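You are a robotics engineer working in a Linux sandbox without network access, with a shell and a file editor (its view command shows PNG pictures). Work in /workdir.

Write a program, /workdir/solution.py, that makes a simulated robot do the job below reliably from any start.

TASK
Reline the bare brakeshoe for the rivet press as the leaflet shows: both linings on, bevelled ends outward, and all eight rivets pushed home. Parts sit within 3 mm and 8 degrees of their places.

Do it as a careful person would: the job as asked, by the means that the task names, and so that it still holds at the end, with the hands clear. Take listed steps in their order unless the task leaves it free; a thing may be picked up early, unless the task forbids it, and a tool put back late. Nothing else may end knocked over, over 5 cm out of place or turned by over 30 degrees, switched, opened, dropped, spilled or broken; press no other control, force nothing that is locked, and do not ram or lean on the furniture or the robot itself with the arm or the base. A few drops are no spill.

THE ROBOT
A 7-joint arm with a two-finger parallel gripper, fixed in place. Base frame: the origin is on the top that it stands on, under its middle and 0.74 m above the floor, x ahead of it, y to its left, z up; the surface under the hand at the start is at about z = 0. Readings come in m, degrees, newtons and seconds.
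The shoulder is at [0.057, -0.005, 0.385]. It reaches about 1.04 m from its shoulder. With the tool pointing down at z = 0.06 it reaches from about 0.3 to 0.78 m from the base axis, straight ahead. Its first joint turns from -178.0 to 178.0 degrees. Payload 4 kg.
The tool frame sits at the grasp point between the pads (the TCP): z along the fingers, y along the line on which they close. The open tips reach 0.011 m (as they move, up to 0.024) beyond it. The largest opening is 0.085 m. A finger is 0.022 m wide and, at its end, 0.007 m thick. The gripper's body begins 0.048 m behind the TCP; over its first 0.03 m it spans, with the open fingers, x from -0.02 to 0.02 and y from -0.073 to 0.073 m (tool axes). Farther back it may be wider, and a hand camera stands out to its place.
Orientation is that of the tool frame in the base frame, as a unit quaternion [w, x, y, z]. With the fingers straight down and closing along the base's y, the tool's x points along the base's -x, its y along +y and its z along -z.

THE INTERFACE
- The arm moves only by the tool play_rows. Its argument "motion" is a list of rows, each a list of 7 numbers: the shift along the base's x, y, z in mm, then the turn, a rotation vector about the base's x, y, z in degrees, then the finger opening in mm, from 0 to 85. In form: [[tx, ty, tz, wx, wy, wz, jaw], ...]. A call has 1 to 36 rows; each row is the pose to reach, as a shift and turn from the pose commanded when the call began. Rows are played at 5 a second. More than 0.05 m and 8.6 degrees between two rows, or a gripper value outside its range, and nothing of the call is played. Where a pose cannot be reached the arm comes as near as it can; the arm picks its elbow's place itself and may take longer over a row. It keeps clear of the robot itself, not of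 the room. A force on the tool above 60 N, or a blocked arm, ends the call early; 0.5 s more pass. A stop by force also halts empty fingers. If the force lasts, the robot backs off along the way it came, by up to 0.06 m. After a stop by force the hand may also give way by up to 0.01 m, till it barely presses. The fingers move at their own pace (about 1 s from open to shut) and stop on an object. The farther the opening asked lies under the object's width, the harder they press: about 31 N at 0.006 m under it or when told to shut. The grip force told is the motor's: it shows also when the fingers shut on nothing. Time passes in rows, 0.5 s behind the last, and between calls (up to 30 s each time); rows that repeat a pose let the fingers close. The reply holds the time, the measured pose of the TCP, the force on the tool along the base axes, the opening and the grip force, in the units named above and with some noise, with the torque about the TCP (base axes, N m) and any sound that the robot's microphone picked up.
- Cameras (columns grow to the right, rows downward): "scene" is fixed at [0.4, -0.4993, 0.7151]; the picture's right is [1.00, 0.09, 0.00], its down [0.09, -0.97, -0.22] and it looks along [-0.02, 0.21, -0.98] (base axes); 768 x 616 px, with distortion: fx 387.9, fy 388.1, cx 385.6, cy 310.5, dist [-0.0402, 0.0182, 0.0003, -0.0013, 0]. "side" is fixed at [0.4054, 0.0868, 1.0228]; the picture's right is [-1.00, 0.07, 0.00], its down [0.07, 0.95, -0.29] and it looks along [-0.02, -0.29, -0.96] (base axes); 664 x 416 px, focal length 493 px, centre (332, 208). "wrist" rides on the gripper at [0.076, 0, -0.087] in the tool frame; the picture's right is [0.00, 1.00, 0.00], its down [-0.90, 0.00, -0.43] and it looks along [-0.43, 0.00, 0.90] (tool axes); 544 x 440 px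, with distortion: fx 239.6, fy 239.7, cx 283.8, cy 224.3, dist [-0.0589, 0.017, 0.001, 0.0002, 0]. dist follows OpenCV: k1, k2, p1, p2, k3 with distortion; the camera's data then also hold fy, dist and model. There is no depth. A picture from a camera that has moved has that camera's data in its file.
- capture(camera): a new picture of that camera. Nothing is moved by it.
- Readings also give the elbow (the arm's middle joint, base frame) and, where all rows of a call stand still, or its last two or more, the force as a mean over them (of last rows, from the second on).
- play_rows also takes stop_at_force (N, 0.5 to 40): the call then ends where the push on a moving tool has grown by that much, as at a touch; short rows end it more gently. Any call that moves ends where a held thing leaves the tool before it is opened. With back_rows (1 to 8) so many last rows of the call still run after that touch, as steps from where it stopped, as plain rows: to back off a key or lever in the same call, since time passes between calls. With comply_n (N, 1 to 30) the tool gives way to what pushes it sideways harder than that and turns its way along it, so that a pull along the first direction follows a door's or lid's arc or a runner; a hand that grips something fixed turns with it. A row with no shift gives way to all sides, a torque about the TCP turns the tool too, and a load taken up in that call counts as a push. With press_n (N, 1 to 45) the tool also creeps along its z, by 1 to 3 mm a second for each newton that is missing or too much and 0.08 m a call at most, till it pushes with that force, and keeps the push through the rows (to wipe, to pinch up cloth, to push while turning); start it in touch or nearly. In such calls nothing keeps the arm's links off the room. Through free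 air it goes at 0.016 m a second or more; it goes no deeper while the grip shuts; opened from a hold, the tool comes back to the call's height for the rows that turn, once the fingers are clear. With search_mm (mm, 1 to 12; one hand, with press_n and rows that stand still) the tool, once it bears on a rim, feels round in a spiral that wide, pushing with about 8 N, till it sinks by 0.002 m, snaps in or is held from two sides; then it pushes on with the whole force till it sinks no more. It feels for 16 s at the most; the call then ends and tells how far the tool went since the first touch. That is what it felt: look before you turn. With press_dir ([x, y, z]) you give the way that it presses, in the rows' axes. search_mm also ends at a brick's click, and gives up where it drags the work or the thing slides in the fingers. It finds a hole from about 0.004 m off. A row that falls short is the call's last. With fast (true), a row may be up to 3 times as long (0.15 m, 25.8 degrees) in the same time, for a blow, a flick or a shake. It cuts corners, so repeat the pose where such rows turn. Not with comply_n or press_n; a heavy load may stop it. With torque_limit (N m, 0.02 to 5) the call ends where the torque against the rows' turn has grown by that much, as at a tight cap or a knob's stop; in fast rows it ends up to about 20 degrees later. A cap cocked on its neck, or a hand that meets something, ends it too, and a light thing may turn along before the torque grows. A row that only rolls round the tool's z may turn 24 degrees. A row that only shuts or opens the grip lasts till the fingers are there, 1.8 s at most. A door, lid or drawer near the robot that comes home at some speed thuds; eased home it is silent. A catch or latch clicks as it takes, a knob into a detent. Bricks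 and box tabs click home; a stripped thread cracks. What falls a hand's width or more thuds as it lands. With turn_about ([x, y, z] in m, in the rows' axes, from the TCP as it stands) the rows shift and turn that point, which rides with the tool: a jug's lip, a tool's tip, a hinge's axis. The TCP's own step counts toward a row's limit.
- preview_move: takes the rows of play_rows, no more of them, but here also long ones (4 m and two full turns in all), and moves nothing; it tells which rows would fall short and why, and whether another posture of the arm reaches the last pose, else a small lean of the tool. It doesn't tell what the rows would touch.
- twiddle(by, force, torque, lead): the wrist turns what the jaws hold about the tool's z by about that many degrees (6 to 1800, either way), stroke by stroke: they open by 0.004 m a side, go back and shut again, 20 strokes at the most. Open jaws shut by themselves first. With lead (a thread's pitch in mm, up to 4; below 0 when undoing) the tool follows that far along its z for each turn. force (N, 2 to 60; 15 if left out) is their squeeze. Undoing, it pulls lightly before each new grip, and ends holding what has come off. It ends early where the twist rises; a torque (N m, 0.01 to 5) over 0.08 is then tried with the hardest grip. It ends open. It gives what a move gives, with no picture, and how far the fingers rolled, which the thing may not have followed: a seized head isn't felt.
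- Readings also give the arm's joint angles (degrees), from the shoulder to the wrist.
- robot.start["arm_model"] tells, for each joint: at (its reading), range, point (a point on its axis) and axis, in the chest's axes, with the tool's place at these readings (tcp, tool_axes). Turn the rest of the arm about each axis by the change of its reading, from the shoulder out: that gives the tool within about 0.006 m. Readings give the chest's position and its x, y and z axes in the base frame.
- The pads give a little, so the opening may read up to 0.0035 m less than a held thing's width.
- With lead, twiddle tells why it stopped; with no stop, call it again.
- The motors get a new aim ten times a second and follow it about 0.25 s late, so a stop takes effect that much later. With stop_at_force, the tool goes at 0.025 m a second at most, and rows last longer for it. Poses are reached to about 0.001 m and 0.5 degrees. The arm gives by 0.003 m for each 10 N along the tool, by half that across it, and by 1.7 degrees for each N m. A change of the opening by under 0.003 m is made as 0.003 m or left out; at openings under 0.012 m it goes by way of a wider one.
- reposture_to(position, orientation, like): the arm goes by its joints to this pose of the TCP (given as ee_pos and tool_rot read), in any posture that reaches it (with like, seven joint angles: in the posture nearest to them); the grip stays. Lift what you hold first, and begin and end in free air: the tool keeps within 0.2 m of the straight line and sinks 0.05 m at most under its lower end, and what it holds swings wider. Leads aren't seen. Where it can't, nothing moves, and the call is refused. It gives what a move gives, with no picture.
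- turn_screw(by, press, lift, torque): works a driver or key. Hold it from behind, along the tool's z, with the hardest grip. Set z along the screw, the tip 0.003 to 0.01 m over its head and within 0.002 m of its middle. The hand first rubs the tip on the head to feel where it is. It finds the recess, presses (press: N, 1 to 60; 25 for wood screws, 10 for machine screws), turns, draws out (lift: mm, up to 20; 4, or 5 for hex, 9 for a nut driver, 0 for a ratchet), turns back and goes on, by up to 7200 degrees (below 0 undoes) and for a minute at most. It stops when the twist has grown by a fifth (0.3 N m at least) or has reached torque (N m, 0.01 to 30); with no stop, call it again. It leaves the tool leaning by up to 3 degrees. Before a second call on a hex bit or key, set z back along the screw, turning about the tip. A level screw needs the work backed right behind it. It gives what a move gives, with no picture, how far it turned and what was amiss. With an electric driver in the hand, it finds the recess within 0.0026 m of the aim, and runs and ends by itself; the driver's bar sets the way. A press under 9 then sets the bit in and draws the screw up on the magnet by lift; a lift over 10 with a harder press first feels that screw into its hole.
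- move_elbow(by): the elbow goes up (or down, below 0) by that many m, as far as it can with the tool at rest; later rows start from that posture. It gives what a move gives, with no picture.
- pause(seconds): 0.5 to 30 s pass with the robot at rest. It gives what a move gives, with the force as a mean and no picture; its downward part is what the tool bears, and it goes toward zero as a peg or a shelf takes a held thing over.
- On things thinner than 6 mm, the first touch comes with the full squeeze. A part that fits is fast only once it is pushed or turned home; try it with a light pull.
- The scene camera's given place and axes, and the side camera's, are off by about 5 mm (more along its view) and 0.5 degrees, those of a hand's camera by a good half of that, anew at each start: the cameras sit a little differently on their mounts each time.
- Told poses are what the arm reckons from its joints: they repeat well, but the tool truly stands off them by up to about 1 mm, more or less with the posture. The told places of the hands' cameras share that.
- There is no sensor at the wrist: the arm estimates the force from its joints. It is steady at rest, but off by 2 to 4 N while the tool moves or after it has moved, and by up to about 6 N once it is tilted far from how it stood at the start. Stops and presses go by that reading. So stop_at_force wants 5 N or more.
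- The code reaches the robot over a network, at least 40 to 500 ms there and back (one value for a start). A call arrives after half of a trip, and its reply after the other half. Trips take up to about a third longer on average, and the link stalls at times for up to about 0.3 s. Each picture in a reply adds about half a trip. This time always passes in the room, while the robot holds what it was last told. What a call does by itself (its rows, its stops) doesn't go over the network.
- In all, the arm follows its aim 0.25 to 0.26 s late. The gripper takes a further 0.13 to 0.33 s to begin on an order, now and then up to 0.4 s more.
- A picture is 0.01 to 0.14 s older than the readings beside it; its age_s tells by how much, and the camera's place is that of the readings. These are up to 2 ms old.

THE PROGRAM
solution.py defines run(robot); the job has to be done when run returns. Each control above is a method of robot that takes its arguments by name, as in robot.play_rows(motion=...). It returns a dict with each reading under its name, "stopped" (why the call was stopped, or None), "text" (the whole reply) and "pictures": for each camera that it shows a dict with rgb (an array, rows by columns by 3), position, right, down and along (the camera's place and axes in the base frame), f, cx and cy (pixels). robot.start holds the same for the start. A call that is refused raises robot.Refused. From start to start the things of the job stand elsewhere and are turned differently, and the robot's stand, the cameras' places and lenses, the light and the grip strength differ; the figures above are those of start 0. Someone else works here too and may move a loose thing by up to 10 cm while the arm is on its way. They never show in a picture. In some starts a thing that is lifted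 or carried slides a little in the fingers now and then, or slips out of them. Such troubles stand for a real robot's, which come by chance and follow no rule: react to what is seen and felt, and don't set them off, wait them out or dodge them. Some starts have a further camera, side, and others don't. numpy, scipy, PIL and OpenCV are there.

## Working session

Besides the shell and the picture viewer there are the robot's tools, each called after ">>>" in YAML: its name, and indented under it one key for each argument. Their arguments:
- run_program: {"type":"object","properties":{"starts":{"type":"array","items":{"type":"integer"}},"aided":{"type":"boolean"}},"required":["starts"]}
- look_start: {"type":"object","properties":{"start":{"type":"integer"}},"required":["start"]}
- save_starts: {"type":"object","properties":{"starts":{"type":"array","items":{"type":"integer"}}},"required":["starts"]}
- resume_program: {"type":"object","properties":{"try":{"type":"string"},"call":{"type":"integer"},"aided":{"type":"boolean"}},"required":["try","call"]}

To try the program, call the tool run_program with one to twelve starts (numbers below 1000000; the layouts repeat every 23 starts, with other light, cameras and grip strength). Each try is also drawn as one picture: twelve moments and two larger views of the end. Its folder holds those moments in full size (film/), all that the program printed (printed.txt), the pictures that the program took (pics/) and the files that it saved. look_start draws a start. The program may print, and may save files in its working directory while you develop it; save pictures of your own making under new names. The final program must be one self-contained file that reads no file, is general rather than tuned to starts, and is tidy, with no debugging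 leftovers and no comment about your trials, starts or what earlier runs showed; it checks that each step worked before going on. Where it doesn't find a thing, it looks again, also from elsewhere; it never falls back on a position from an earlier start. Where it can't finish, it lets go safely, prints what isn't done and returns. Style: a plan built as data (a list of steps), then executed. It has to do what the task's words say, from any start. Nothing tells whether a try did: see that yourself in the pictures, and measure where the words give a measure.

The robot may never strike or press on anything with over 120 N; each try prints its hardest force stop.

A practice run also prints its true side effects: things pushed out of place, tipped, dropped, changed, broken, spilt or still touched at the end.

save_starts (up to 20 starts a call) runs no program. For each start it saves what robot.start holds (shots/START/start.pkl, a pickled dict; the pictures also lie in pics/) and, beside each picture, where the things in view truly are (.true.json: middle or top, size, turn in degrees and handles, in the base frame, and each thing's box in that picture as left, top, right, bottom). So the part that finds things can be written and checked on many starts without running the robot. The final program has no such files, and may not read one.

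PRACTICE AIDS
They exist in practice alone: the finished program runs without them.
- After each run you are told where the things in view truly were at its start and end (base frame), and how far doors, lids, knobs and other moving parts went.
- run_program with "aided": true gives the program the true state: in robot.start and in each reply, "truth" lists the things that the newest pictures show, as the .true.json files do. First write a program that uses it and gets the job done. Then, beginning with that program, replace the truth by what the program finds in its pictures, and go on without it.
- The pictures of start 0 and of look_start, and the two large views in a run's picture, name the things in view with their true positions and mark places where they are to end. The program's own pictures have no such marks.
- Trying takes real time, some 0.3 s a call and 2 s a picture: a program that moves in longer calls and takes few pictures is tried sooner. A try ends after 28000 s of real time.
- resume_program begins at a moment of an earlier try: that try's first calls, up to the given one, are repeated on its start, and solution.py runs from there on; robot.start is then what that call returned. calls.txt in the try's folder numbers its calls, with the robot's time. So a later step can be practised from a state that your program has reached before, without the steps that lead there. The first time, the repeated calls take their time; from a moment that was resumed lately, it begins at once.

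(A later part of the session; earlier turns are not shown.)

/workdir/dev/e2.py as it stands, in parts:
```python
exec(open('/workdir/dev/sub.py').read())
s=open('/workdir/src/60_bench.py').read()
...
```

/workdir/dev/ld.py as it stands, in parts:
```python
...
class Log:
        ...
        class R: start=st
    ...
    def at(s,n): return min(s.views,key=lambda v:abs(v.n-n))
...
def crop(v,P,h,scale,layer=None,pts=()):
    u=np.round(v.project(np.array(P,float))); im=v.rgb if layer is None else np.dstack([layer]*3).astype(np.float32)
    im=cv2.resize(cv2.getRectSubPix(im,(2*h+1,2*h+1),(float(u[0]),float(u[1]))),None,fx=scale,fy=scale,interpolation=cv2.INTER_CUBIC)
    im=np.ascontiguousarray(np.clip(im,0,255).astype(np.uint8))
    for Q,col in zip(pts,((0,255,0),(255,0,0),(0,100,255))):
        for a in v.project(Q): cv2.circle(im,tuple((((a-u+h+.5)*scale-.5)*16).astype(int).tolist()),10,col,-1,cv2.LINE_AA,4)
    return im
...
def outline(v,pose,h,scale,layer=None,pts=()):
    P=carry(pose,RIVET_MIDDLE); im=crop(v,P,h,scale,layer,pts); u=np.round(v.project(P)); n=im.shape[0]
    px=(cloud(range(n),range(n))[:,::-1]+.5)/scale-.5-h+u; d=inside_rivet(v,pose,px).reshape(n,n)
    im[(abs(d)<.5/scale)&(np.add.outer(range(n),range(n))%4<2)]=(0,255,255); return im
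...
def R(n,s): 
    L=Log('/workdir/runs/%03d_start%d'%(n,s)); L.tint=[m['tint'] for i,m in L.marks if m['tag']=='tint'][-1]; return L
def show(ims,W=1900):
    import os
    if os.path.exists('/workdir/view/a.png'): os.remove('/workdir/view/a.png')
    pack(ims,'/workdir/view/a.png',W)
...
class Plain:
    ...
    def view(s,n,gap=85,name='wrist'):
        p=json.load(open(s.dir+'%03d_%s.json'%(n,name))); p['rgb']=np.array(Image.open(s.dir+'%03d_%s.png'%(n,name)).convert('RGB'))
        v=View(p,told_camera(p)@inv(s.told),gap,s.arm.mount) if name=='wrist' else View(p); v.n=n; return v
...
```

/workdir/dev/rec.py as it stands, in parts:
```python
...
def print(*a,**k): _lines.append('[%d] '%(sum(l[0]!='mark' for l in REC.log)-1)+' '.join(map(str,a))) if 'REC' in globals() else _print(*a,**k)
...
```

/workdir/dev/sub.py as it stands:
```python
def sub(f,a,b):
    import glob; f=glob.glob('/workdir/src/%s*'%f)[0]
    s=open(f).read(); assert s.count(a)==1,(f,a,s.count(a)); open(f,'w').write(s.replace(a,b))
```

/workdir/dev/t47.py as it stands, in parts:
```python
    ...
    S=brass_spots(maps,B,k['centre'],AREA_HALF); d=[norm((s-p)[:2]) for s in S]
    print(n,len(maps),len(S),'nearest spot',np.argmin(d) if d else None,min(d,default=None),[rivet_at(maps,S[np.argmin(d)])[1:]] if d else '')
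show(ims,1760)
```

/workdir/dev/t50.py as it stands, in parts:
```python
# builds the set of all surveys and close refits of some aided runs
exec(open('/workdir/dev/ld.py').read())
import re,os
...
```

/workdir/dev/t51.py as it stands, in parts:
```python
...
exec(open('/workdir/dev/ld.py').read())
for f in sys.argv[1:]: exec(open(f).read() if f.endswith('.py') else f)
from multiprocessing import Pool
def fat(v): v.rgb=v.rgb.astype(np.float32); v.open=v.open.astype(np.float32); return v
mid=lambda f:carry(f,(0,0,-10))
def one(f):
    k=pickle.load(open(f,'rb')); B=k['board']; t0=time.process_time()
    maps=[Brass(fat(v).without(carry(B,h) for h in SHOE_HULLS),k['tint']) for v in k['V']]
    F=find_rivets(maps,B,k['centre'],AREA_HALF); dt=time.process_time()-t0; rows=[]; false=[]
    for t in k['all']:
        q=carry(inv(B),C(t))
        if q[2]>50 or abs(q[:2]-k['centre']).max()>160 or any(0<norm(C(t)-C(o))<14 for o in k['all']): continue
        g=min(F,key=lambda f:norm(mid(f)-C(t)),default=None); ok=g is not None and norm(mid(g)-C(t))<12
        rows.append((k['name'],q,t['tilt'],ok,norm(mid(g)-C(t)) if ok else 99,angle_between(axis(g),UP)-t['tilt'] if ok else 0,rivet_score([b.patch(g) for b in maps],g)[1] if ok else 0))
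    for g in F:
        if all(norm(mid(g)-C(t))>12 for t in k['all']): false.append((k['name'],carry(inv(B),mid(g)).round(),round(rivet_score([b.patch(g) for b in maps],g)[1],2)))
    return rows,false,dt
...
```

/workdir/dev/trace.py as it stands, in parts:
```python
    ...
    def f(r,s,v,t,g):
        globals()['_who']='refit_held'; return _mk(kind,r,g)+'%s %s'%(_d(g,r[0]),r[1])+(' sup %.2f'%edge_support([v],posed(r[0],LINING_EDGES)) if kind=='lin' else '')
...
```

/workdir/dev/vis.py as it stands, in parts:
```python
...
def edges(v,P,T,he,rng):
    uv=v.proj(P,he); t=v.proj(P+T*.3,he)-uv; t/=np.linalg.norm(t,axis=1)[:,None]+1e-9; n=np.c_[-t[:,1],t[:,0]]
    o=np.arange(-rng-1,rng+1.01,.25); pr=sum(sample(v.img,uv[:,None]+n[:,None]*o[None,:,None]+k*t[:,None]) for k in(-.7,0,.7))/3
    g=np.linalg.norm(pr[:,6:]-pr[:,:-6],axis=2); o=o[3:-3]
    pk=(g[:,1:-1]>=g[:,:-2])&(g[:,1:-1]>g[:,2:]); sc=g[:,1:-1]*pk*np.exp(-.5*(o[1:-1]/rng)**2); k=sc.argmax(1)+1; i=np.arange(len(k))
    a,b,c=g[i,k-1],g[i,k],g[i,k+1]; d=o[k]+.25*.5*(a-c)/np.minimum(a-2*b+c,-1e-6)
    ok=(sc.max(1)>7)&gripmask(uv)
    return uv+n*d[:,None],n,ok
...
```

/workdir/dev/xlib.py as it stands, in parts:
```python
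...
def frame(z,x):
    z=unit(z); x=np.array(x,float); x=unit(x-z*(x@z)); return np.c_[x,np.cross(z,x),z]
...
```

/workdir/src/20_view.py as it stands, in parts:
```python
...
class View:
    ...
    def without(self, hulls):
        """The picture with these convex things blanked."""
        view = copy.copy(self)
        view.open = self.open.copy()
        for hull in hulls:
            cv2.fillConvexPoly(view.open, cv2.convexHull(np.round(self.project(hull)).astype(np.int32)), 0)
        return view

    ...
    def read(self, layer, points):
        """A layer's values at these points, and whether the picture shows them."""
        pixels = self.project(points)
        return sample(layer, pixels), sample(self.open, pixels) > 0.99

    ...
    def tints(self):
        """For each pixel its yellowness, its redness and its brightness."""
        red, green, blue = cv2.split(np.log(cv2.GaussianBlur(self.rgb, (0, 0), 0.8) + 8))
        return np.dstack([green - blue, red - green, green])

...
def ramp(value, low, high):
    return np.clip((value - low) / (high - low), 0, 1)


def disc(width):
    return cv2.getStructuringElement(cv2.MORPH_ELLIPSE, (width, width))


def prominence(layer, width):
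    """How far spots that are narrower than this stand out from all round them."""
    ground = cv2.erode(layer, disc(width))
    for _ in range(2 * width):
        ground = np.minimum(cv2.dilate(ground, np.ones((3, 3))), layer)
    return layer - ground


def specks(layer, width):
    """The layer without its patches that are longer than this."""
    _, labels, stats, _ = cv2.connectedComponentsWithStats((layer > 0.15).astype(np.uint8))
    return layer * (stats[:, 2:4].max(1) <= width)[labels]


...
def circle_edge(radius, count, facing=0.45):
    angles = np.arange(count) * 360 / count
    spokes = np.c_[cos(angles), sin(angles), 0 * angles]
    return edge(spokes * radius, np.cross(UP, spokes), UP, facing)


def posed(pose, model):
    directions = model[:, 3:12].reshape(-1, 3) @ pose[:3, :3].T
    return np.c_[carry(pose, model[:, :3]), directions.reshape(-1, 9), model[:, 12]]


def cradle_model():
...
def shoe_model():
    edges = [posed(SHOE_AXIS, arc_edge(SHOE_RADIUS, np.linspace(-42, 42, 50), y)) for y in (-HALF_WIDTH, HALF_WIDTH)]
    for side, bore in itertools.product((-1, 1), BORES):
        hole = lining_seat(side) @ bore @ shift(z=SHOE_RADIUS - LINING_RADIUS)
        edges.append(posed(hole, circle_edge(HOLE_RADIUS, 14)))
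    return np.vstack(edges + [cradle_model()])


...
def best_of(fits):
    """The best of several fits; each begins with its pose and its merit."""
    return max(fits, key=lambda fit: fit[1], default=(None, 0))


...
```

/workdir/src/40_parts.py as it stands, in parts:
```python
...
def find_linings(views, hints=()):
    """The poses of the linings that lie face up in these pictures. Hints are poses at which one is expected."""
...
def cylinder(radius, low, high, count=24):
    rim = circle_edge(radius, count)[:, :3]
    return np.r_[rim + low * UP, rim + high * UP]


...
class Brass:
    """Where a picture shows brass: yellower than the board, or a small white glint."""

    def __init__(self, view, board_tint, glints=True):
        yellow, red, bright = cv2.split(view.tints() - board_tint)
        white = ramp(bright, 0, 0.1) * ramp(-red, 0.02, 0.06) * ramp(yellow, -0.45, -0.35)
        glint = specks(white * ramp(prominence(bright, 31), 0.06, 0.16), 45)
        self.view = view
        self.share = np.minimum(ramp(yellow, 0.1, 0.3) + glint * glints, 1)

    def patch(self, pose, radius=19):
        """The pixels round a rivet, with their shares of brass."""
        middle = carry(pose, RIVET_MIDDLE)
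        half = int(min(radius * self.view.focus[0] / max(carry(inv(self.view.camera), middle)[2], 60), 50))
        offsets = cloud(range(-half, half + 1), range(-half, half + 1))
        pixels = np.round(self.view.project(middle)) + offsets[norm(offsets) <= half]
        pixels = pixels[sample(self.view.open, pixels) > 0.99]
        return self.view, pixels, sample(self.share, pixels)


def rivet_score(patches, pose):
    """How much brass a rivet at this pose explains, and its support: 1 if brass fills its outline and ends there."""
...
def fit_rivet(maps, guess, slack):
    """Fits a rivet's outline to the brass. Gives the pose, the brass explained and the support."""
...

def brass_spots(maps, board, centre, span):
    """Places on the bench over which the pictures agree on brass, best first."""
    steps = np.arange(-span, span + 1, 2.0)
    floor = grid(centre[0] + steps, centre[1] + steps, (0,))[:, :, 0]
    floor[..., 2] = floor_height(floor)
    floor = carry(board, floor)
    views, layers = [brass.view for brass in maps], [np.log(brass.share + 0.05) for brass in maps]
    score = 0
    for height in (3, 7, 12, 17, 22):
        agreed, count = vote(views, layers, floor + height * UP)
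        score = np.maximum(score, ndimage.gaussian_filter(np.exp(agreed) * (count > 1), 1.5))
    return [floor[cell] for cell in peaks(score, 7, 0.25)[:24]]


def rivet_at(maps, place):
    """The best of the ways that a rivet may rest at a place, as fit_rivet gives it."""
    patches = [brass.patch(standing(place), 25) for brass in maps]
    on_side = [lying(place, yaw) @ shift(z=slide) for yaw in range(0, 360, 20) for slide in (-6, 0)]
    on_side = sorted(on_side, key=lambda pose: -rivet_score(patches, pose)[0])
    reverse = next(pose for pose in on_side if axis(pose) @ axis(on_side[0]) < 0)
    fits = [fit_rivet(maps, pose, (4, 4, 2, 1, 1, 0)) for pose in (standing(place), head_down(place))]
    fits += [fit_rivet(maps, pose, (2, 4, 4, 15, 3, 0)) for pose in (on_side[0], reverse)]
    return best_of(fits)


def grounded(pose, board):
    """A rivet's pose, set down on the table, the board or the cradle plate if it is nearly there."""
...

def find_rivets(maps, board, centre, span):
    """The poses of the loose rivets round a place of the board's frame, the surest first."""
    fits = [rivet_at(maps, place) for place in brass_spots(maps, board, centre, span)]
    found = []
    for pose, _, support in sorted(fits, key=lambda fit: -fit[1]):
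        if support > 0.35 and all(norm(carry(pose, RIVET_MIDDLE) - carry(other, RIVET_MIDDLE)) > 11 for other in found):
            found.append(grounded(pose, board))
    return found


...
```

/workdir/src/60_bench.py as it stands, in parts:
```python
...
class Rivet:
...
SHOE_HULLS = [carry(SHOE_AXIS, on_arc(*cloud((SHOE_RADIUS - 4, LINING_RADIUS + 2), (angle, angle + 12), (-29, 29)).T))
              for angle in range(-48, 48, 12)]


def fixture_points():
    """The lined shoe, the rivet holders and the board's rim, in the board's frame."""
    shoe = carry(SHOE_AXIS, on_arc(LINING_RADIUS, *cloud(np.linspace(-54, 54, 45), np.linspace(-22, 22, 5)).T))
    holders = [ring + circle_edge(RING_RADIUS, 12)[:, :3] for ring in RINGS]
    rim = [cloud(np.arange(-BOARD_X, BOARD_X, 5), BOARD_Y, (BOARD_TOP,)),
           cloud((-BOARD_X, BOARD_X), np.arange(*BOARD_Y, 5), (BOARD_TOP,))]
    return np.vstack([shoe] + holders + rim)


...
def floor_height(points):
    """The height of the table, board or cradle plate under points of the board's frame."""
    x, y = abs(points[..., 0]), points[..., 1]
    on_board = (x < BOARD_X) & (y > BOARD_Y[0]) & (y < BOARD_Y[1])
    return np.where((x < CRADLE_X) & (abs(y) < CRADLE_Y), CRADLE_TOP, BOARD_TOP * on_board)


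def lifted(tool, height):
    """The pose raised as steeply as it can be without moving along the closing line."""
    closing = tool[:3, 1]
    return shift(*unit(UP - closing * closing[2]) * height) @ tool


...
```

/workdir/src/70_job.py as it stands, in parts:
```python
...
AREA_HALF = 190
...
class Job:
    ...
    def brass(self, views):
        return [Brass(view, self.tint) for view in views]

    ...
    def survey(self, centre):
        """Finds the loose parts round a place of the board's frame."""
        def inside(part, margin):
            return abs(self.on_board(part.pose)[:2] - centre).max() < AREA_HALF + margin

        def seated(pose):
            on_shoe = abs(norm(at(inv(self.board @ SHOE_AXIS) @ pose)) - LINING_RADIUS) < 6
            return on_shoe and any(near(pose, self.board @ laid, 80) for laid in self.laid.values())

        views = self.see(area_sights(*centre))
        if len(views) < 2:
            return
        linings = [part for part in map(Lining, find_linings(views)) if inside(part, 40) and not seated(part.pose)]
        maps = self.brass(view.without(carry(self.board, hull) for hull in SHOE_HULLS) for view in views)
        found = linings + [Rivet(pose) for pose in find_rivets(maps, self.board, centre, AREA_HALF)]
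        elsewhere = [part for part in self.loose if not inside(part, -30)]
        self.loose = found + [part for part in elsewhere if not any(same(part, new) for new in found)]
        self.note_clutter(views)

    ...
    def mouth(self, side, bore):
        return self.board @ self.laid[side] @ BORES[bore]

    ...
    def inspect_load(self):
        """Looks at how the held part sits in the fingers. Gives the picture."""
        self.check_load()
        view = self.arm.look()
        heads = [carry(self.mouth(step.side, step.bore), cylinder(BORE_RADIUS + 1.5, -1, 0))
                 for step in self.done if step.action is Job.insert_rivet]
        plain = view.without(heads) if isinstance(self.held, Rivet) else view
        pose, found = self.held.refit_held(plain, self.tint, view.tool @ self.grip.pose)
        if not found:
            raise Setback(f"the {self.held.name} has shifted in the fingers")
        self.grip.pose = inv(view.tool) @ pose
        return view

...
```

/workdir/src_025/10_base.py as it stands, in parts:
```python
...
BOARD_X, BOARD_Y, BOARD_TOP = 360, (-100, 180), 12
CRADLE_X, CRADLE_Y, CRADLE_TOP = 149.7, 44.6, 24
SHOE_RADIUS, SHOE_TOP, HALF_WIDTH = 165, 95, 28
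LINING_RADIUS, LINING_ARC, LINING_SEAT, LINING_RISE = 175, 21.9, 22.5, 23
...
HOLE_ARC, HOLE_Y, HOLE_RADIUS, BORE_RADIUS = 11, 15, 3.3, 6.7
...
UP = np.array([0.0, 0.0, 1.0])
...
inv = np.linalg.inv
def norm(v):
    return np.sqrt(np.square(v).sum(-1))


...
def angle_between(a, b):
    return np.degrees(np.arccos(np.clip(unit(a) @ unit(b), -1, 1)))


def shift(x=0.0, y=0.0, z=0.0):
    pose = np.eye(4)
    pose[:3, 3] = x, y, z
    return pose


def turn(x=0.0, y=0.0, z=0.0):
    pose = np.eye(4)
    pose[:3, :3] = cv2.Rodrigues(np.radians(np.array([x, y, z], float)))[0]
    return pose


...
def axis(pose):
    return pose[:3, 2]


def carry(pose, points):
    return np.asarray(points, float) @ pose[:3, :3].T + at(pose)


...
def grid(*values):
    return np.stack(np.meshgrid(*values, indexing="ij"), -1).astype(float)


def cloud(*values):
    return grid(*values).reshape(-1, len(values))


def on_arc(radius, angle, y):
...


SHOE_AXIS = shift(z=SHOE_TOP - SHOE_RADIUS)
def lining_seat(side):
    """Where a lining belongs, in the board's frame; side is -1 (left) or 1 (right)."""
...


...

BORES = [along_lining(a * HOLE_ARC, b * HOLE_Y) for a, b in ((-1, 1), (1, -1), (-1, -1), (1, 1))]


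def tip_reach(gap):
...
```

```bash
cd /workdir && cat > dev/v1.py <<'E'
SHEEN,CLOSE,BLUE,FREE=1,0,0,0
def _init(self, view, board_tint, glints=True):
    yellow, red, bright = cv2.split(view.tints() - board_tint)
    white = ramp(bright, 0, 0.1) * ramp(-red, 0.02, 0.06) * ramp(yellow, -0.45, -0.35)
    glint = specks(white * ramp(prominence(bright, 31), 0.06, 0.16), 45)
    plain = ramp(yellow, 0.1, 0.3)
    if BLUE: plain=np.maximum(plain,ramp(cv2.morphologyEx(yellow,cv2.MORPH_TOPHAT,disc(15)),0.25,0.45)*ramp(yellow,-0.15,0.05))
    if SHEEN: glint = glint + ramp(cv2.morphologyEx(bright,cv2.MORPH_TOPHAT,disc(11)),0.04,0.12)*ramp(-red,-0.03,0)*cv2.dilate(plain,disc(9))*ramp(yellow,-0.3,-0.15)
    self.view = view
    self.share = np.minimum(plain + glint * glints, 1)
    if CLOSE: self.share=cv2.morphologyEx(self.share,cv2.MORPH_CLOSE,disc(CLOSE))
Brass.__init__=_init
E
for v in "SHEEN,CLOSE=1,0" "SHEEN,CLOSE=0,7" "SHEEN,CLOSE,BLUE=1,5,1"; do echo "== $v"; OMP_NUM_THREADS=1 python dev/t51.py dev/v1.py "$v"; done
```

```text
== SHEEN,CLOSE=1,0
standing 319 missed 3 err [0.82 1.3  1.82] tilt [0.59 1.   1.44] sup [0.63 0.8  0.94]
other 178 missed 2 err [1.18 1.85 4.53] tilt [ 1.78  4.87 31.12] sup [0.46 0.71 0.96]
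missed ('025_73/229', [369, 92, 12], 0) ('033_5021/317', [359, -3, 24], 0) ('033_5059/480', [85, 40, 36], 0) ('033_5087/1223', [74, 20, 29], 81) ('033_5087/1248', [275, -200, 5], 81)
off ('024_58/45', [-371, 91, 5], 81, 1.3, 10) ('033_100/348', [148, 8, 28], 76, 3.2, 10) ('033_5021/182', [-156, 32, 22], 42, 2.7, 14) ('033_5021/214', [-156, 32, 22], 42, 6.6, -41) ('033_5021/239', [-156, 32, 22], 42, 3.7, 27) ('033_5021/253', [-156, 32, 22], 42, 0.9, 32) ('033_5021/279', [-156, 32, 22], 42, 8.2, 31) ('033_5053/167', [-170, 13, 19], 64, 3.5, 11)
false ('024_59/388', array([256., 180.,  17.]), np.float64(0.53)) ('033_5021/292', array([-143.,   28.,   30.]), np.float64(0.83)) ('033_5053/322', array([297.,  45.,  17.]), np.float64(0.31)) time 1.2
== SHEEN,CLOSE=0,7
standing 319 missed 3 err [0.81 1.3  1.81] tilt [0.63 1.04 1.55] sup [0.62 0.84 0.97]
other 178 missed 3 err [1.19 1.88 4.88] tilt [ 1.46  4.68 30.95] sup [0.36 0.56 0.92]
missed ('025_73/229', [369, 92, 12], 0) ('033_5021/317', [359, -3, 24], 0) ('033_5059/480', [85, 40, 36], 0) ('033_5087/1187', [74, 20, 29], 81) ('033_5087/1223', [74, 20, 29], 81) ('033_5087/1248', [275, -200, 5], 81)
off ('024_58/45', [-371, 91, 5], 81, 1.4, 11) ('033_5021/182', [-156, 32, 22], 42, 2.8, 14) ('033_5021/214', [-156, 32, 22], 42, 6.4, -41) ('033_5021/239', [-156, 32, 22], 42, 3.9, 28) ('033_5021/253', [-156, 32, 22], 42, 4.3, 31) ('033_5021/279', [-156, 32, 22], 42, 8.3, 31)
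false ('033_5021/292', array([-140.,   28.,   29.]), np.float64(0.86)) ('033_5053/322', array([298.,  45.,  12.]), np.float64(0.45)) time 1.2
== SHEEN,CLOSE,BLUE=1,5,1
standing 319 missed 3 err [0.84 1.32 1.83] tilt [0.61 1.   1.48] sup [0.68 0.83 0.94]
other 178 missed 2 err [1.16 2.08 4.38] tilt [ 1.89  5.57 31.44] sup [0.43 0.8  0.97]
missed ('025_73/229', [369, 92, 12], 0) ('033_5021/317', [359, -3, 24], 0) ('033_5059/480', [85, 40, 36], 0) ('033_5087/1223', [74, 20, 29], 81) ('033_5087/1248', [275, -200, 5], 81)
off ('024_58/45', [-371, 91, 5], 81, 1.3, 10) ('033_5021/182', [-156, 32, 22], 42, 2.7, 14) ('033_5021/214', [-156, 32, 22], 42, 6.6, -41) ('033_5021/239', [-156, 32, 22], 42, 3.6, 26) ('033_5021/253', [-156, 32, 22], 42, 0.8, 32) ('033_5021/279', [-156, 32, 22], 42, 8.2, 31) ('033_5053/167', [-170, 13, 19], 64, 3.2, 14) ('033_5053/419', [-170, 13, 19], 65, 2.5, 10) ('033_5053/449', [-170, 13, 19], 65, 2.8, 11) ('033_5053/505', [-170, 13, 19], 65, 2.8, 10) ('033_5059/417', [-166, 15, 20], 99, 2.4, -9)
false ('024_59/388', array([256., 182.,  12.]), np.float64(0.46)) ('025_73/340', array([295.,  55.,  17.]), np.float64(0.39)) ('033_100/283', array([301., 183.,  24.]), np.float64(0.13)) ('033_5021/292', array([-143.,   28.,   30.]), np.float64(0.83)) ('033_5053/290', array([241.,  97.,  17.]), np.float64(0.62)) ('033_5053/290', array([240.,  47.,  17.]), np.float64(0.55)) ('033_5053/32', array([290.,  98.,  12.]), np.float64(0.45)) ('033_5053/322', array([297.,  48.,  17.]), np.float64(0.58)) ('033_5053/322', array([239.,  47.,  18.]), np.float64(0.33)) ('033_5053/322', array([233.,  97.,  24.]), np.float64(0.52)) time 1.3
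```

```bash
cd /workdir && cat > /tmp/e.py <<'E'
exec(open('/workdir/dev/sub.py').read())
sub(40,'''    """Where a picture shows brass: yellower than the board, or a small white glint."""
''','''    """Where a picture shows brass: yellower than the board, a pale sheen beside that, or a small white glint."""
''')
sub(40,'''        white = ramp(bright, 0, 0.1)''','''        matt = ramp(yellow, 0.1, 0.3)
        pale = ramp(-red, -0.03, 0) * ramp(yellow, -0.3, -0.15) * cv2.dilate(matt, disc(9))
        sheen = pale * ramp(cv2.morphologyEx(bright, cv2.MORPH_TOPHAT, disc(11)), 0.04, 0.12)
        white = ramp(bright, 0, 0.1)''')
sub(40,"np.minimum(ramp(yellow, 0.1, 0.3) + glint * glints, 1)","np.minimum(matt + (sheen + glint) * glints, 1)")
E
cp -r src src_033; python /tmp/e.py; cat > dev/t52.py <<'E'
# t52.py name x y z ...: views and masks of a survey case at a place
exec(open('/workdir/dev/t51.py').read().split('def one')[0].replace('sys.argv[1:]','[]'))
ims=[]
for a in sys.argv[1:]:
    n,q=a.split('@'); q=np.array(q.split(','),float); r,m=n.split('/'); k=pickle.load(open('/tmp/sv/%s_%s.pkl'%(r.replace('_','_start'),m),'rb')); B=k['board']; p=carry(B,q)
    maps=[Brass(fat(v).without(carry(B,h) for h in SHOE_HULLS),k['tint']) for v in k['V']]
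    S=brass_spots(maps,B,k['centre'],AREA_HALF); d=[norm((s-p)[:2]) for s in S]; f=rivet_at(maps,S[np.argmin(d)]) if d and min(d)<15 else None
    for b in maps: ims+= [outline(b.view,f[0],30,3) if f else crop(b.view,p,30,3),crop(b.view,p,30,3,b.share*200*b.view.open+55*b.view.open)]
    print(n,len(S),'nearest spot',min(d,default=None),f and (angle_between(axis(f[0]),UP).round(),np.round(f[1:],2)))
show(ims,1470)
E
OMP_NUM_THREADS=1 python dev/t52.py 025_73/229@369,92,12 033_5021/317@359,-3,24 033_5059/480@85,40,36 033_5021/{182,214,239,279}@-156,32,22
```

```text
025_73/229 9 nearest spot 77.31752712031084 None
033_5021/317 5 nearest spot 3.1622776441065517 (np.float64(1.0), array([77.28,  0.14]))
033_5059/480 6 nearest spot 103.09219175265667 None
033_5021/182 8 nearest spot 4.000000014453658 (np.float64(56.0), array([433.23,   0.59]))
033_5021/214 5 nearest spot 3.000000014453641 (np.float64(1.0), array([327.74,   0.67]))
033_5021/239 8 nearest spot 2.0000000144536236 (np.float64(69.0), array([429.15,   0.66]))
033_5021/279 3 nearest spot 2.8284271152572105 (np.float64(76.0), array([108.14,   0.54]))
```

View /workdir/view/a.png

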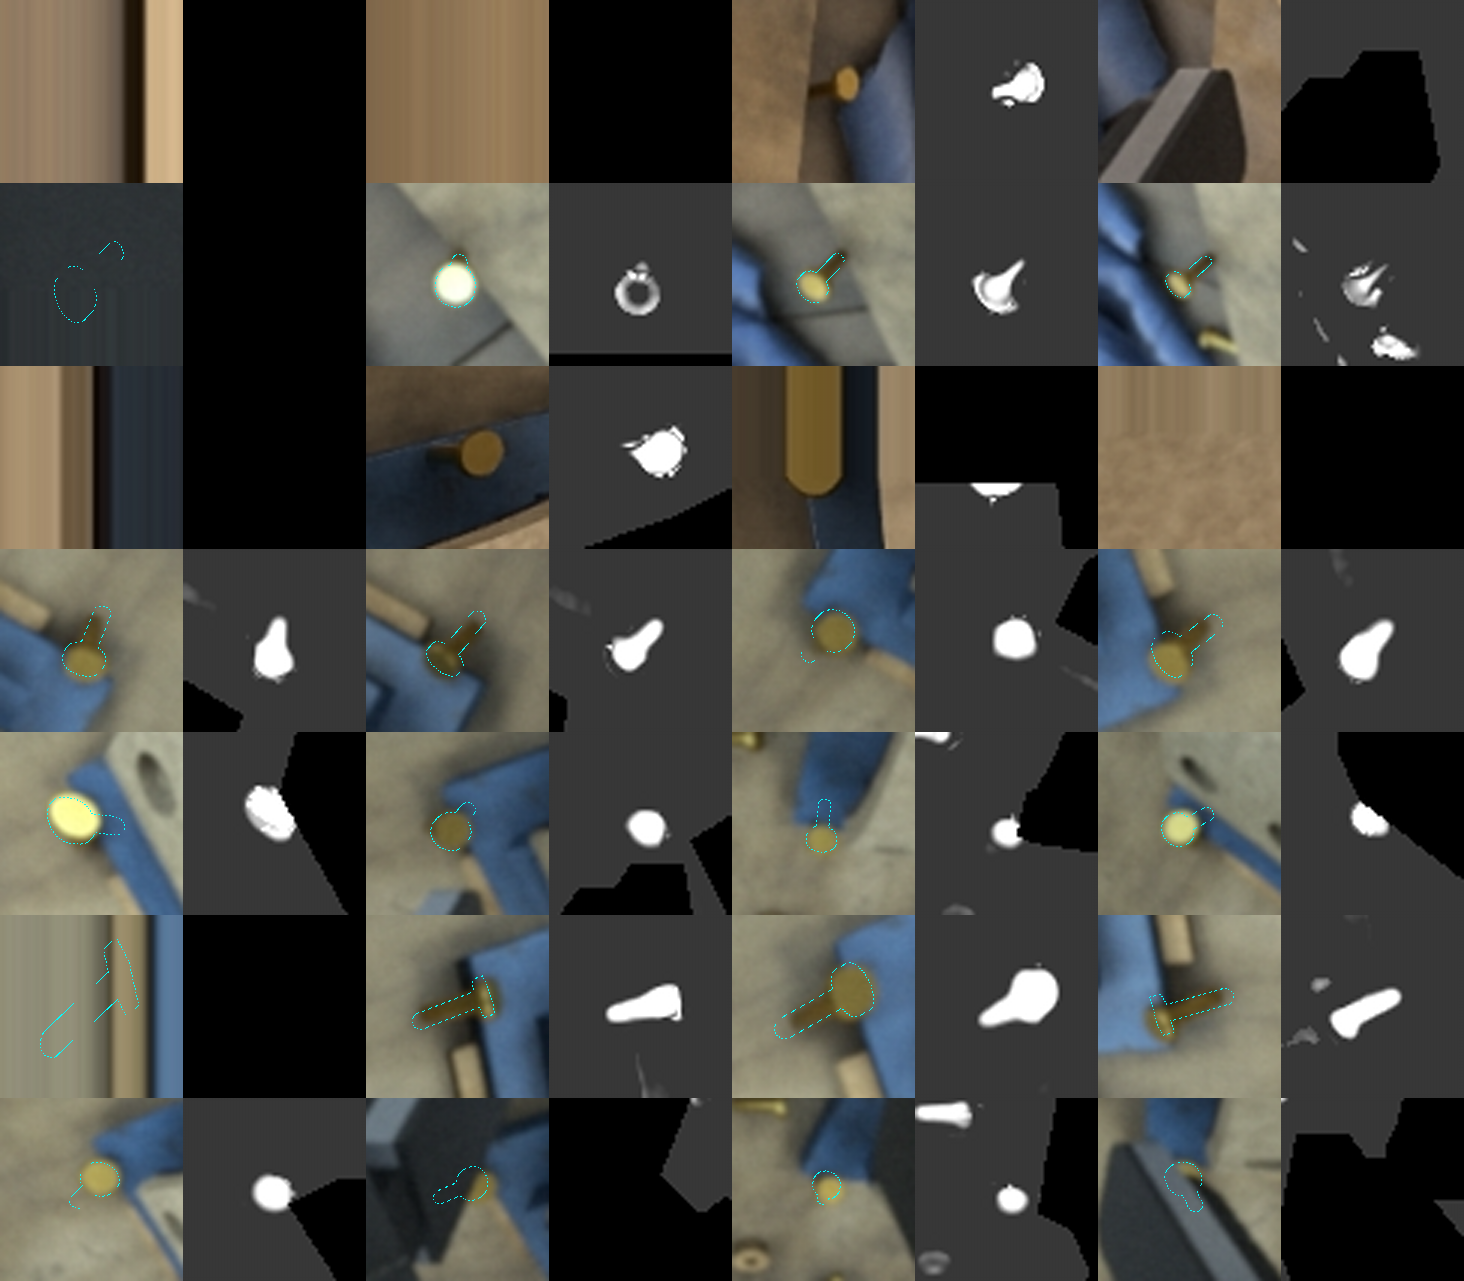

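```bash
cd /workdir && cat > dev/t53.py <<'E'
exec(open('/workdir/dev/ld.py').read())
L=R(33,100); V=[v for v in L.views if v.gap and v.gap>80]
def ortho(v,z,s=4):
    P=grid(np.arange(-175,175,1/s),np.arange(65,-65,-1/s),(z,))[:,:,0].swapaxes(0,1)
    im=v.read(v.rgb,carry(L.board,P))[0]; im[::10*s,::3]=255; im[::3,20::10*s]=255; return im
cam=lambda v:at(inv(L.board)@v.camera)
sel=[min(V,key=lambda v:norm(cam(v)-p)) for p in ((0,130,230),(0,-170,230),(-200,-20,230))]
print([cam(v) for v in sel])
show([ortho(v,18) for v in sel],1500)
E
OMP_NUM_THREADS=1 python dev/t53.py; grep -h -i -E "chock|stop|cradle" shots/100/pics/000_scene.true.json | head -c 600
```

```text
[array([ 44.27,  96.  , 246.34]), array([  1.43, -80.28, 228.24]), array([-246.9 ,   -4.43,  228.54])]
```

View /workdir/view/a.png

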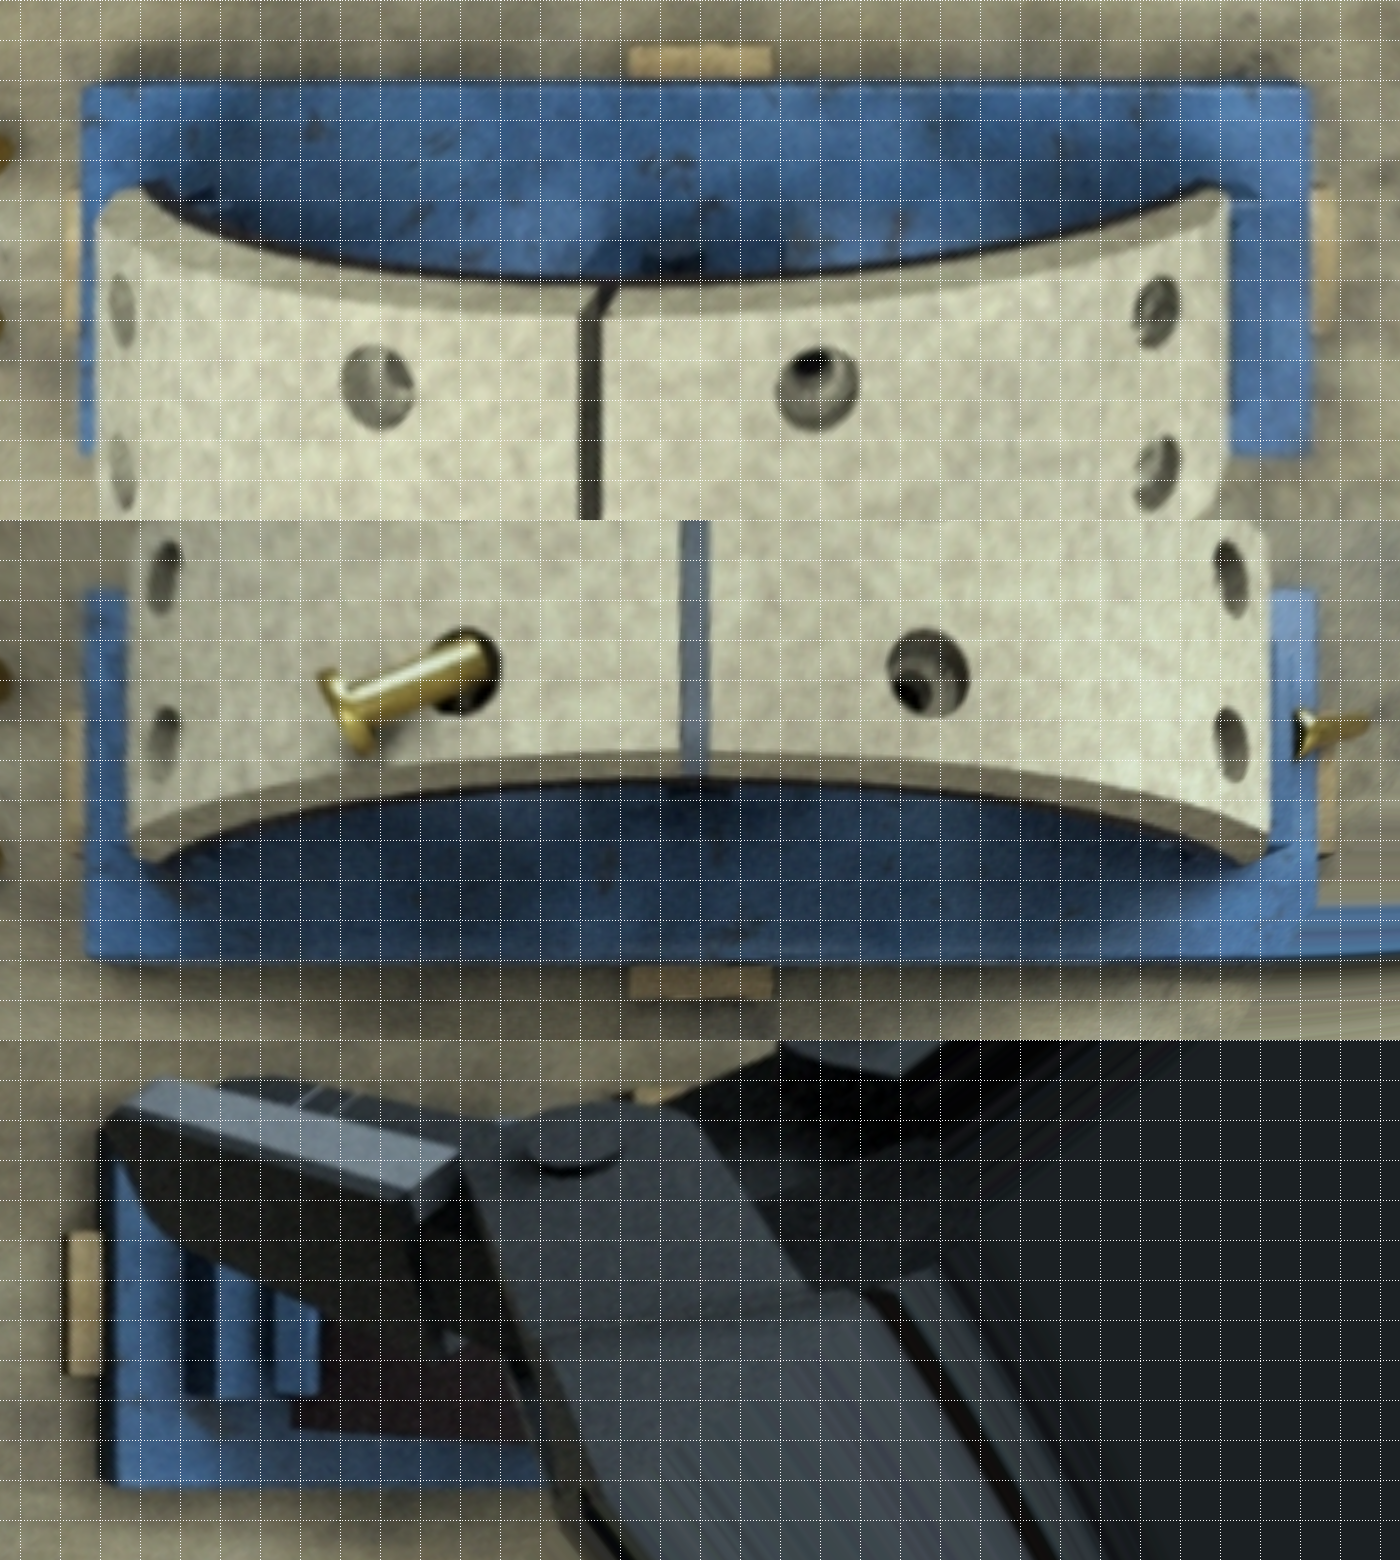

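```bash
cd /workdir && cat > /tmp/e.py <<'E'
exec(open('/workdir/dev/sub.py').read())
sub(40,'''def brass_spots(maps, board, centre, span):
    """Places on the bench over which the pictures agree on brass, best first."""
    steps = np.arange(-span, span + 1, 2.0)
    floor = grid(centre[0] + steps, centre[1] + steps, (0,))[:, :, 0]
    floor[..., 2] = floor_height(floor)
    floor = carry(board, floor)
''','''def brass_spots(maps, floor):
    """The places of a grid over which the pictures agree on brass, best first."""
''')
sub(40,'''    return best_of(fits)


def grounded''','''    pose, gain, support = best_of(fits)
    aslant = [shift(*at(pose)) @ turn(z=yaw) @ turn(y=tilt) for yaw in range(0, 360, 30) for tilt in (30, 55, 120)]
    propped = fit_rivet(maps, max(aslant + [pose], key=lambda guess: rivet_score(patches, guess)[0]), (4, 4, 4, 20, 20, 0))
    return propped if propped[1] > 1.05 * gain + 10 else (pose, gain, support)


def grounded''')
sub(40,'''def find_rivets(maps, board, centre, span):
    """The poses of the loose rivets round a place of the board's frame, the surest first."""
    fits = [rivet_at(maps, place) for place in brass_spots(maps, board, centre, span)]
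''','''def in_hole(pose):
    """Whether a rivet (in the board's frame) stands in one of the shoe's holes."""
    return any(norm(at(inv(mouth) @ pose)[:2]) < 4 and angle_between(axis(mouth), axis(pose)) < 40 for mouth in MOUTHS)


def find_rivets(maps, board, floor):
    """The poses of the loose rivets on a grid of places in the board's frame, the surest first."""
    fits = [rivet_at(maps, place) for place in brass_spots(maps, carry(board, floor))]
''')
sub(40,'''        if support > 0.35 and all(''','''        if support > 0.4 and all(''')
sub(40,'''            found.append(grounded(pose, board))
    return found
''','''            found.append(grounded(pose, board))
    return [pose for pose in found if not in_hole(inv(board) @ pose)]
''')
sub(10,'''(-1, -1), (1, 1))]
''','''(-1, -1), (1, 1))]
MOUTHS = [lining_seat(side) @ bore for side in (-1, 1) for bore in BORES]
''')
sub(20,'''    for side, bore in itertools.product((-1, 1), BORES):
        hole = lining_seat(side) @ bore @ shift(z=SHOE_RADIUS - LINING_RADIUS)
        edges.append(posed(hole, circle_edge(HOLE_RADIUS, 14)))
    return np.vstack(edges + [cradle_model()])''','''    holes = [posed(mouth @ shift(z=SHOE_RADIUS - LINING_RADIUS), circle_edge(HOLE_RADIUS, 14)) for mouth in MOUTHS]
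    return np.vstack(edges + holes + [cradle_model()])''')
sub(60,'''              for angle in range(-48, 48, 12)]
''','''              for angle in range(-48, 48, 12)]
MOUTH_HULL = cylinder(BORE_RADIUS + 1.5, -1, 0)
SHOE_BACK = carry(SHOE_AXIS, on_arc(LINING_RADIUS - 3, *grid(np.arange(-40, 40, 0.7), np.arange(-30, 31, 2)).T))
''')
sub(60,'''    """The lined shoe, the rivet holders and the board's rim, in the board's frame."""''','''    """The lined shoe, the rivet holders, the cradle's chocks and its rim and the board's, in the board's frame."""''')
sub(60,'''    rim = [cloud(np.arange(-BOARD_X, BOARD_X, 5), BOARD_Y, (BOARD_TOP,)),
           cloud((-BOARD_X, BOARD_X), np.arange(*BOARD_Y, 5), (BOARD_TOP,))]
    return np.vstack([shoe] + holders + rim)
''','''    rims = [rim_points((-x, x), (-y, y), z) for x, y, z in
            ((CRADLE_X + 8.5, 18, CHOCK_TOP), (18, CRADLE_Y + 8.5, CHOCK_TOP), (CRADLE_X, CRADLE_Y, CRADLE_TOP))]
    return np.vstack([shoe] + holders + rims + [rim_points((-BOARD_X, BOARD_X), BOARD_Y, BOARD_TOP)])
''')
sub(60,'''def fixture_points():''','''def rim_points(xs, ys, z):
    return np.r_[cloud(np.arange(*xs, 5), ys, (z,)), cloud(xs, np.arange(ys[1], ys[0], -5), (z,))]


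def fixture_points():''')
sub(10,'CRADLE_X, CRADLE_Y, CRADLE_TOP = 149.7, 44.6, 24','CRADLE_X, CRADLE_Y, CRADLE_TOP, CHOCK_TOP = 149.7, 44.6, 24, 18')
sub(60,'''def lifted(tool''','''def floor_grid(centre, span):
    steps = np.arange(-span, span + 1, 2.0)
    places = grid(centre[0] + steps, centre[1] + steps)
    return np.dstack([places, floor_height(places)])


def lifted(tool''')
sub(70,'''        linings = [part for part in map(Lining, find_linings(views)) if inside(part, 40) and not seated(part.pose)]
        maps = self.brass(view.without(carry(self.board, hull) for hull in SHOE_HULLS) for view in views)
        found = linings + [Rivet(pose) for pose in find_rivets(maps, self.board, centre, AREA_HALF)]
''','''        found = [part for part in map(Lining, find_linings(views)) if inside(part, 40) and not seated(part.pose)]
        mouths = [carry(mouth, MOUTH_HULL) for mouth in MOUTHS]
        for floor, hulls in ((floor_grid(centre, AREA_HALF), SHOE_HULLS), (SHOE_BACK, mouths)):
            maps = self.brass(view.without(carry(self.board, hull) for hull in hulls) for view in views)
            found += [part for part in map(Rivet, find_rivets(maps, self.board, floor)) if inside(part, 20)]
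''')
sub(70,'''carry(self.mouth(step.side, step.bore), cylinder(BORE_RADIUS + 1.5, -1, 0))''','''carry(self.mouth(step.side, step.bore), MOUTH_HULL)''')
E
python /tmp/e.py
python - <<'E'
s=open('/workdir/dev/t51.py').read()
s=s.replace("F=find_rivets(maps,B,k['centre'],AREA_HALF);","""F=find_rivets(maps,B,floor_grid(k['centre'],AREA_HALF))
    m2=[Brass(v.without(carry(B@m,MOUTH_HULL) for m in MOUTHS),k['tint']) for v in k['V']]; F+=[f for f in find_rivets(m2,B,SHOE_BACK) if abs(at(inv(B)@f)[:2]-k['centre']).max()<210];""")
s=s.replace("if q[2]>50 or","if (q[2]>50 and t['tilt']<45) or")
open('/workdir/dev/t51.py','w').write(s)
E
time OMP_NUM_THREADS=1 python dev/t51.py
```

```text
standing 319 missed 3 err [0.82 1.32 2.03] tilt [0.59 1.01 1.55] sup [0.63 0.8  0.94]
other 230 missed 6 err [1.18 1.83 3.33] tilt [ 2.08  7.64 27.56] sup [-0.3   0.    0.91]
missed ('025_73/229', [369, 92, 12], 0) ('033_5021/317', [359, -3, 24], 0) ('033_5053/322', [-31, -13, 104], 56) ('033_5053/387', [-31, -13, 104], 56) ('033_5059/480', [85, 40, 36], 0) ('033_5087/1187', [74, 20, 29], 81) ('033_5087/1223', [74, 20, 29], 81) ('033_5087/1248', [275, -200, 5], 81) ('033_5087/356', [31, -16, 104], 58)
off ('024_58/45', [-371, 91, 5], 81, 1.3, 10) ('033_100/348', [148, 8, 28], 76, 3.2, 10) ('033_5021/279', [-156, 32, 22], 42, 2.8, 10) ('033_5053/167', [-31, -13, 104], 56, 2.1, 10) ('033_5053/167', [-170, 13, 19], 64, 3.5, 11) ('033_5053/239', [-31, -13, 104], 56, 1.6, 9) ('033_5059/417', [85, 40, 36], 0, 6.1, 32) ('033_5059/449', [85, 40, 36], 0, 6.4, 34) ('033_5087/287', [31, -16, 104], 57, 1.3, 11) ('033_5087/406', [31, -16, 104], 58, 3.0, 9) ('033_5087/467', [31, -17, 104], 58, 1.4, 27) ('033_5087/567', [31, -17, 104], 58, 1.6, 10) ('033_5087/581', [31, -17, 104], 58, 1.8, 11) ('033_5087/666',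 [31, -17, 104], 58, 1.5, 26)
false ('033_5010/382', array([165., -49.,  36.]), np.float64(0.45)) ('033_5010/567', array([168., -50.,  30.]), np.float64(0.31)) ('033_5010/858', array([166., -50.,  31.]), np.float64(0.3)) ('033_5021/292', array([-143.,   28.,   30.]), np.float64(0.83)) ('033_5053/387', array([338., -89.,  11.]), np.float64(0.13)) ('033_5087/356', array([ 34., -26.,  91.]), np.float64(0.01)) ('033_5087/856', array([ 23., -15., 112.]), np.float64(0.56)) time 1.6
real	3m3.443s
user	6m0.379s
sys	0m1.497s
```

```bash
cd /workdir && cat > dev/t52.py <<'E'
# t52.py name@x,y,z ...: views and masks of a survey case at a place
exec(open('/workdir/dev/t51.py').read().split('def one')[0].replace('sys.argv[1:]','[]'))
ims=[]
for a in sys.argv[1:]:
    n,q=a.split('@'); q=np.array(q.split(','),float); r,m=n.split('/'); k=pickle.load(open('/tmp/sv/%s_%s.pkl'%(r.replace('_','_start'),m),'rb')); B=k['board']; p=carry(B,q)
    hulls,floor=(SHOE_HULLS,floor_grid(k['centre'],AREA_HALF)) if q[2]<60 else ([carry(m,MOUTH_HULL) for m in MOUTHS],SHOE_BACK)
    maps=[Brass(fat(v).without(carry(B,h) for h in hulls),k['tint']) for v in k['V']]
    F=[rivet_at(maps,s) for s in brass_spots(maps,carry(B,floor))]; f=min(F,key=lambda f:norm(mid(f[0])-p),default=None)
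    if f and norm(mid(f[0])-p)>15: f=None
    for b in maps: ims+= [outline(b.view,f[0],30,3) if f else crop(b.view,p,30,3),crop(b.view,p,30,3,b.share*200*b.view.open+55*b.view.open)]
    print(n,f and (carry(inv(B),mid(f[0])),angle_between(axis(f[0]),UP).round(),np.round(f[1:],2)))
show(ims,1470)
E
OMP_NUM_THREADS=1 python dev/t52.py 033_5010/382@165,-49,36 033_5059/417@85,40,36 033_5087/467@31,-17,104 033_5087/356@31,-17,104 033_5053/322@-31,-13,104 033_5053/387@338,-89,11
```

```text
033_5010/382 (array([164.59, -49.27,  36.13]), np.float64(94.0), array([226.49,   0.43]))
033_5059/417 (array([90.46, 40.39, 36.61]), np.float64(32.0), array([258.43,   0.88]))
033_5087/467 (array([ 32.64, -17.  , 104.06]), np.float64(85.0), array([709.4 ,   0.84]))
033_5087/356 None
033_5053/322 None
033_5053/387 (array([337.65, -89.01,  15.45]), np.float64(119.0), array([147.14,   0.43]))
```

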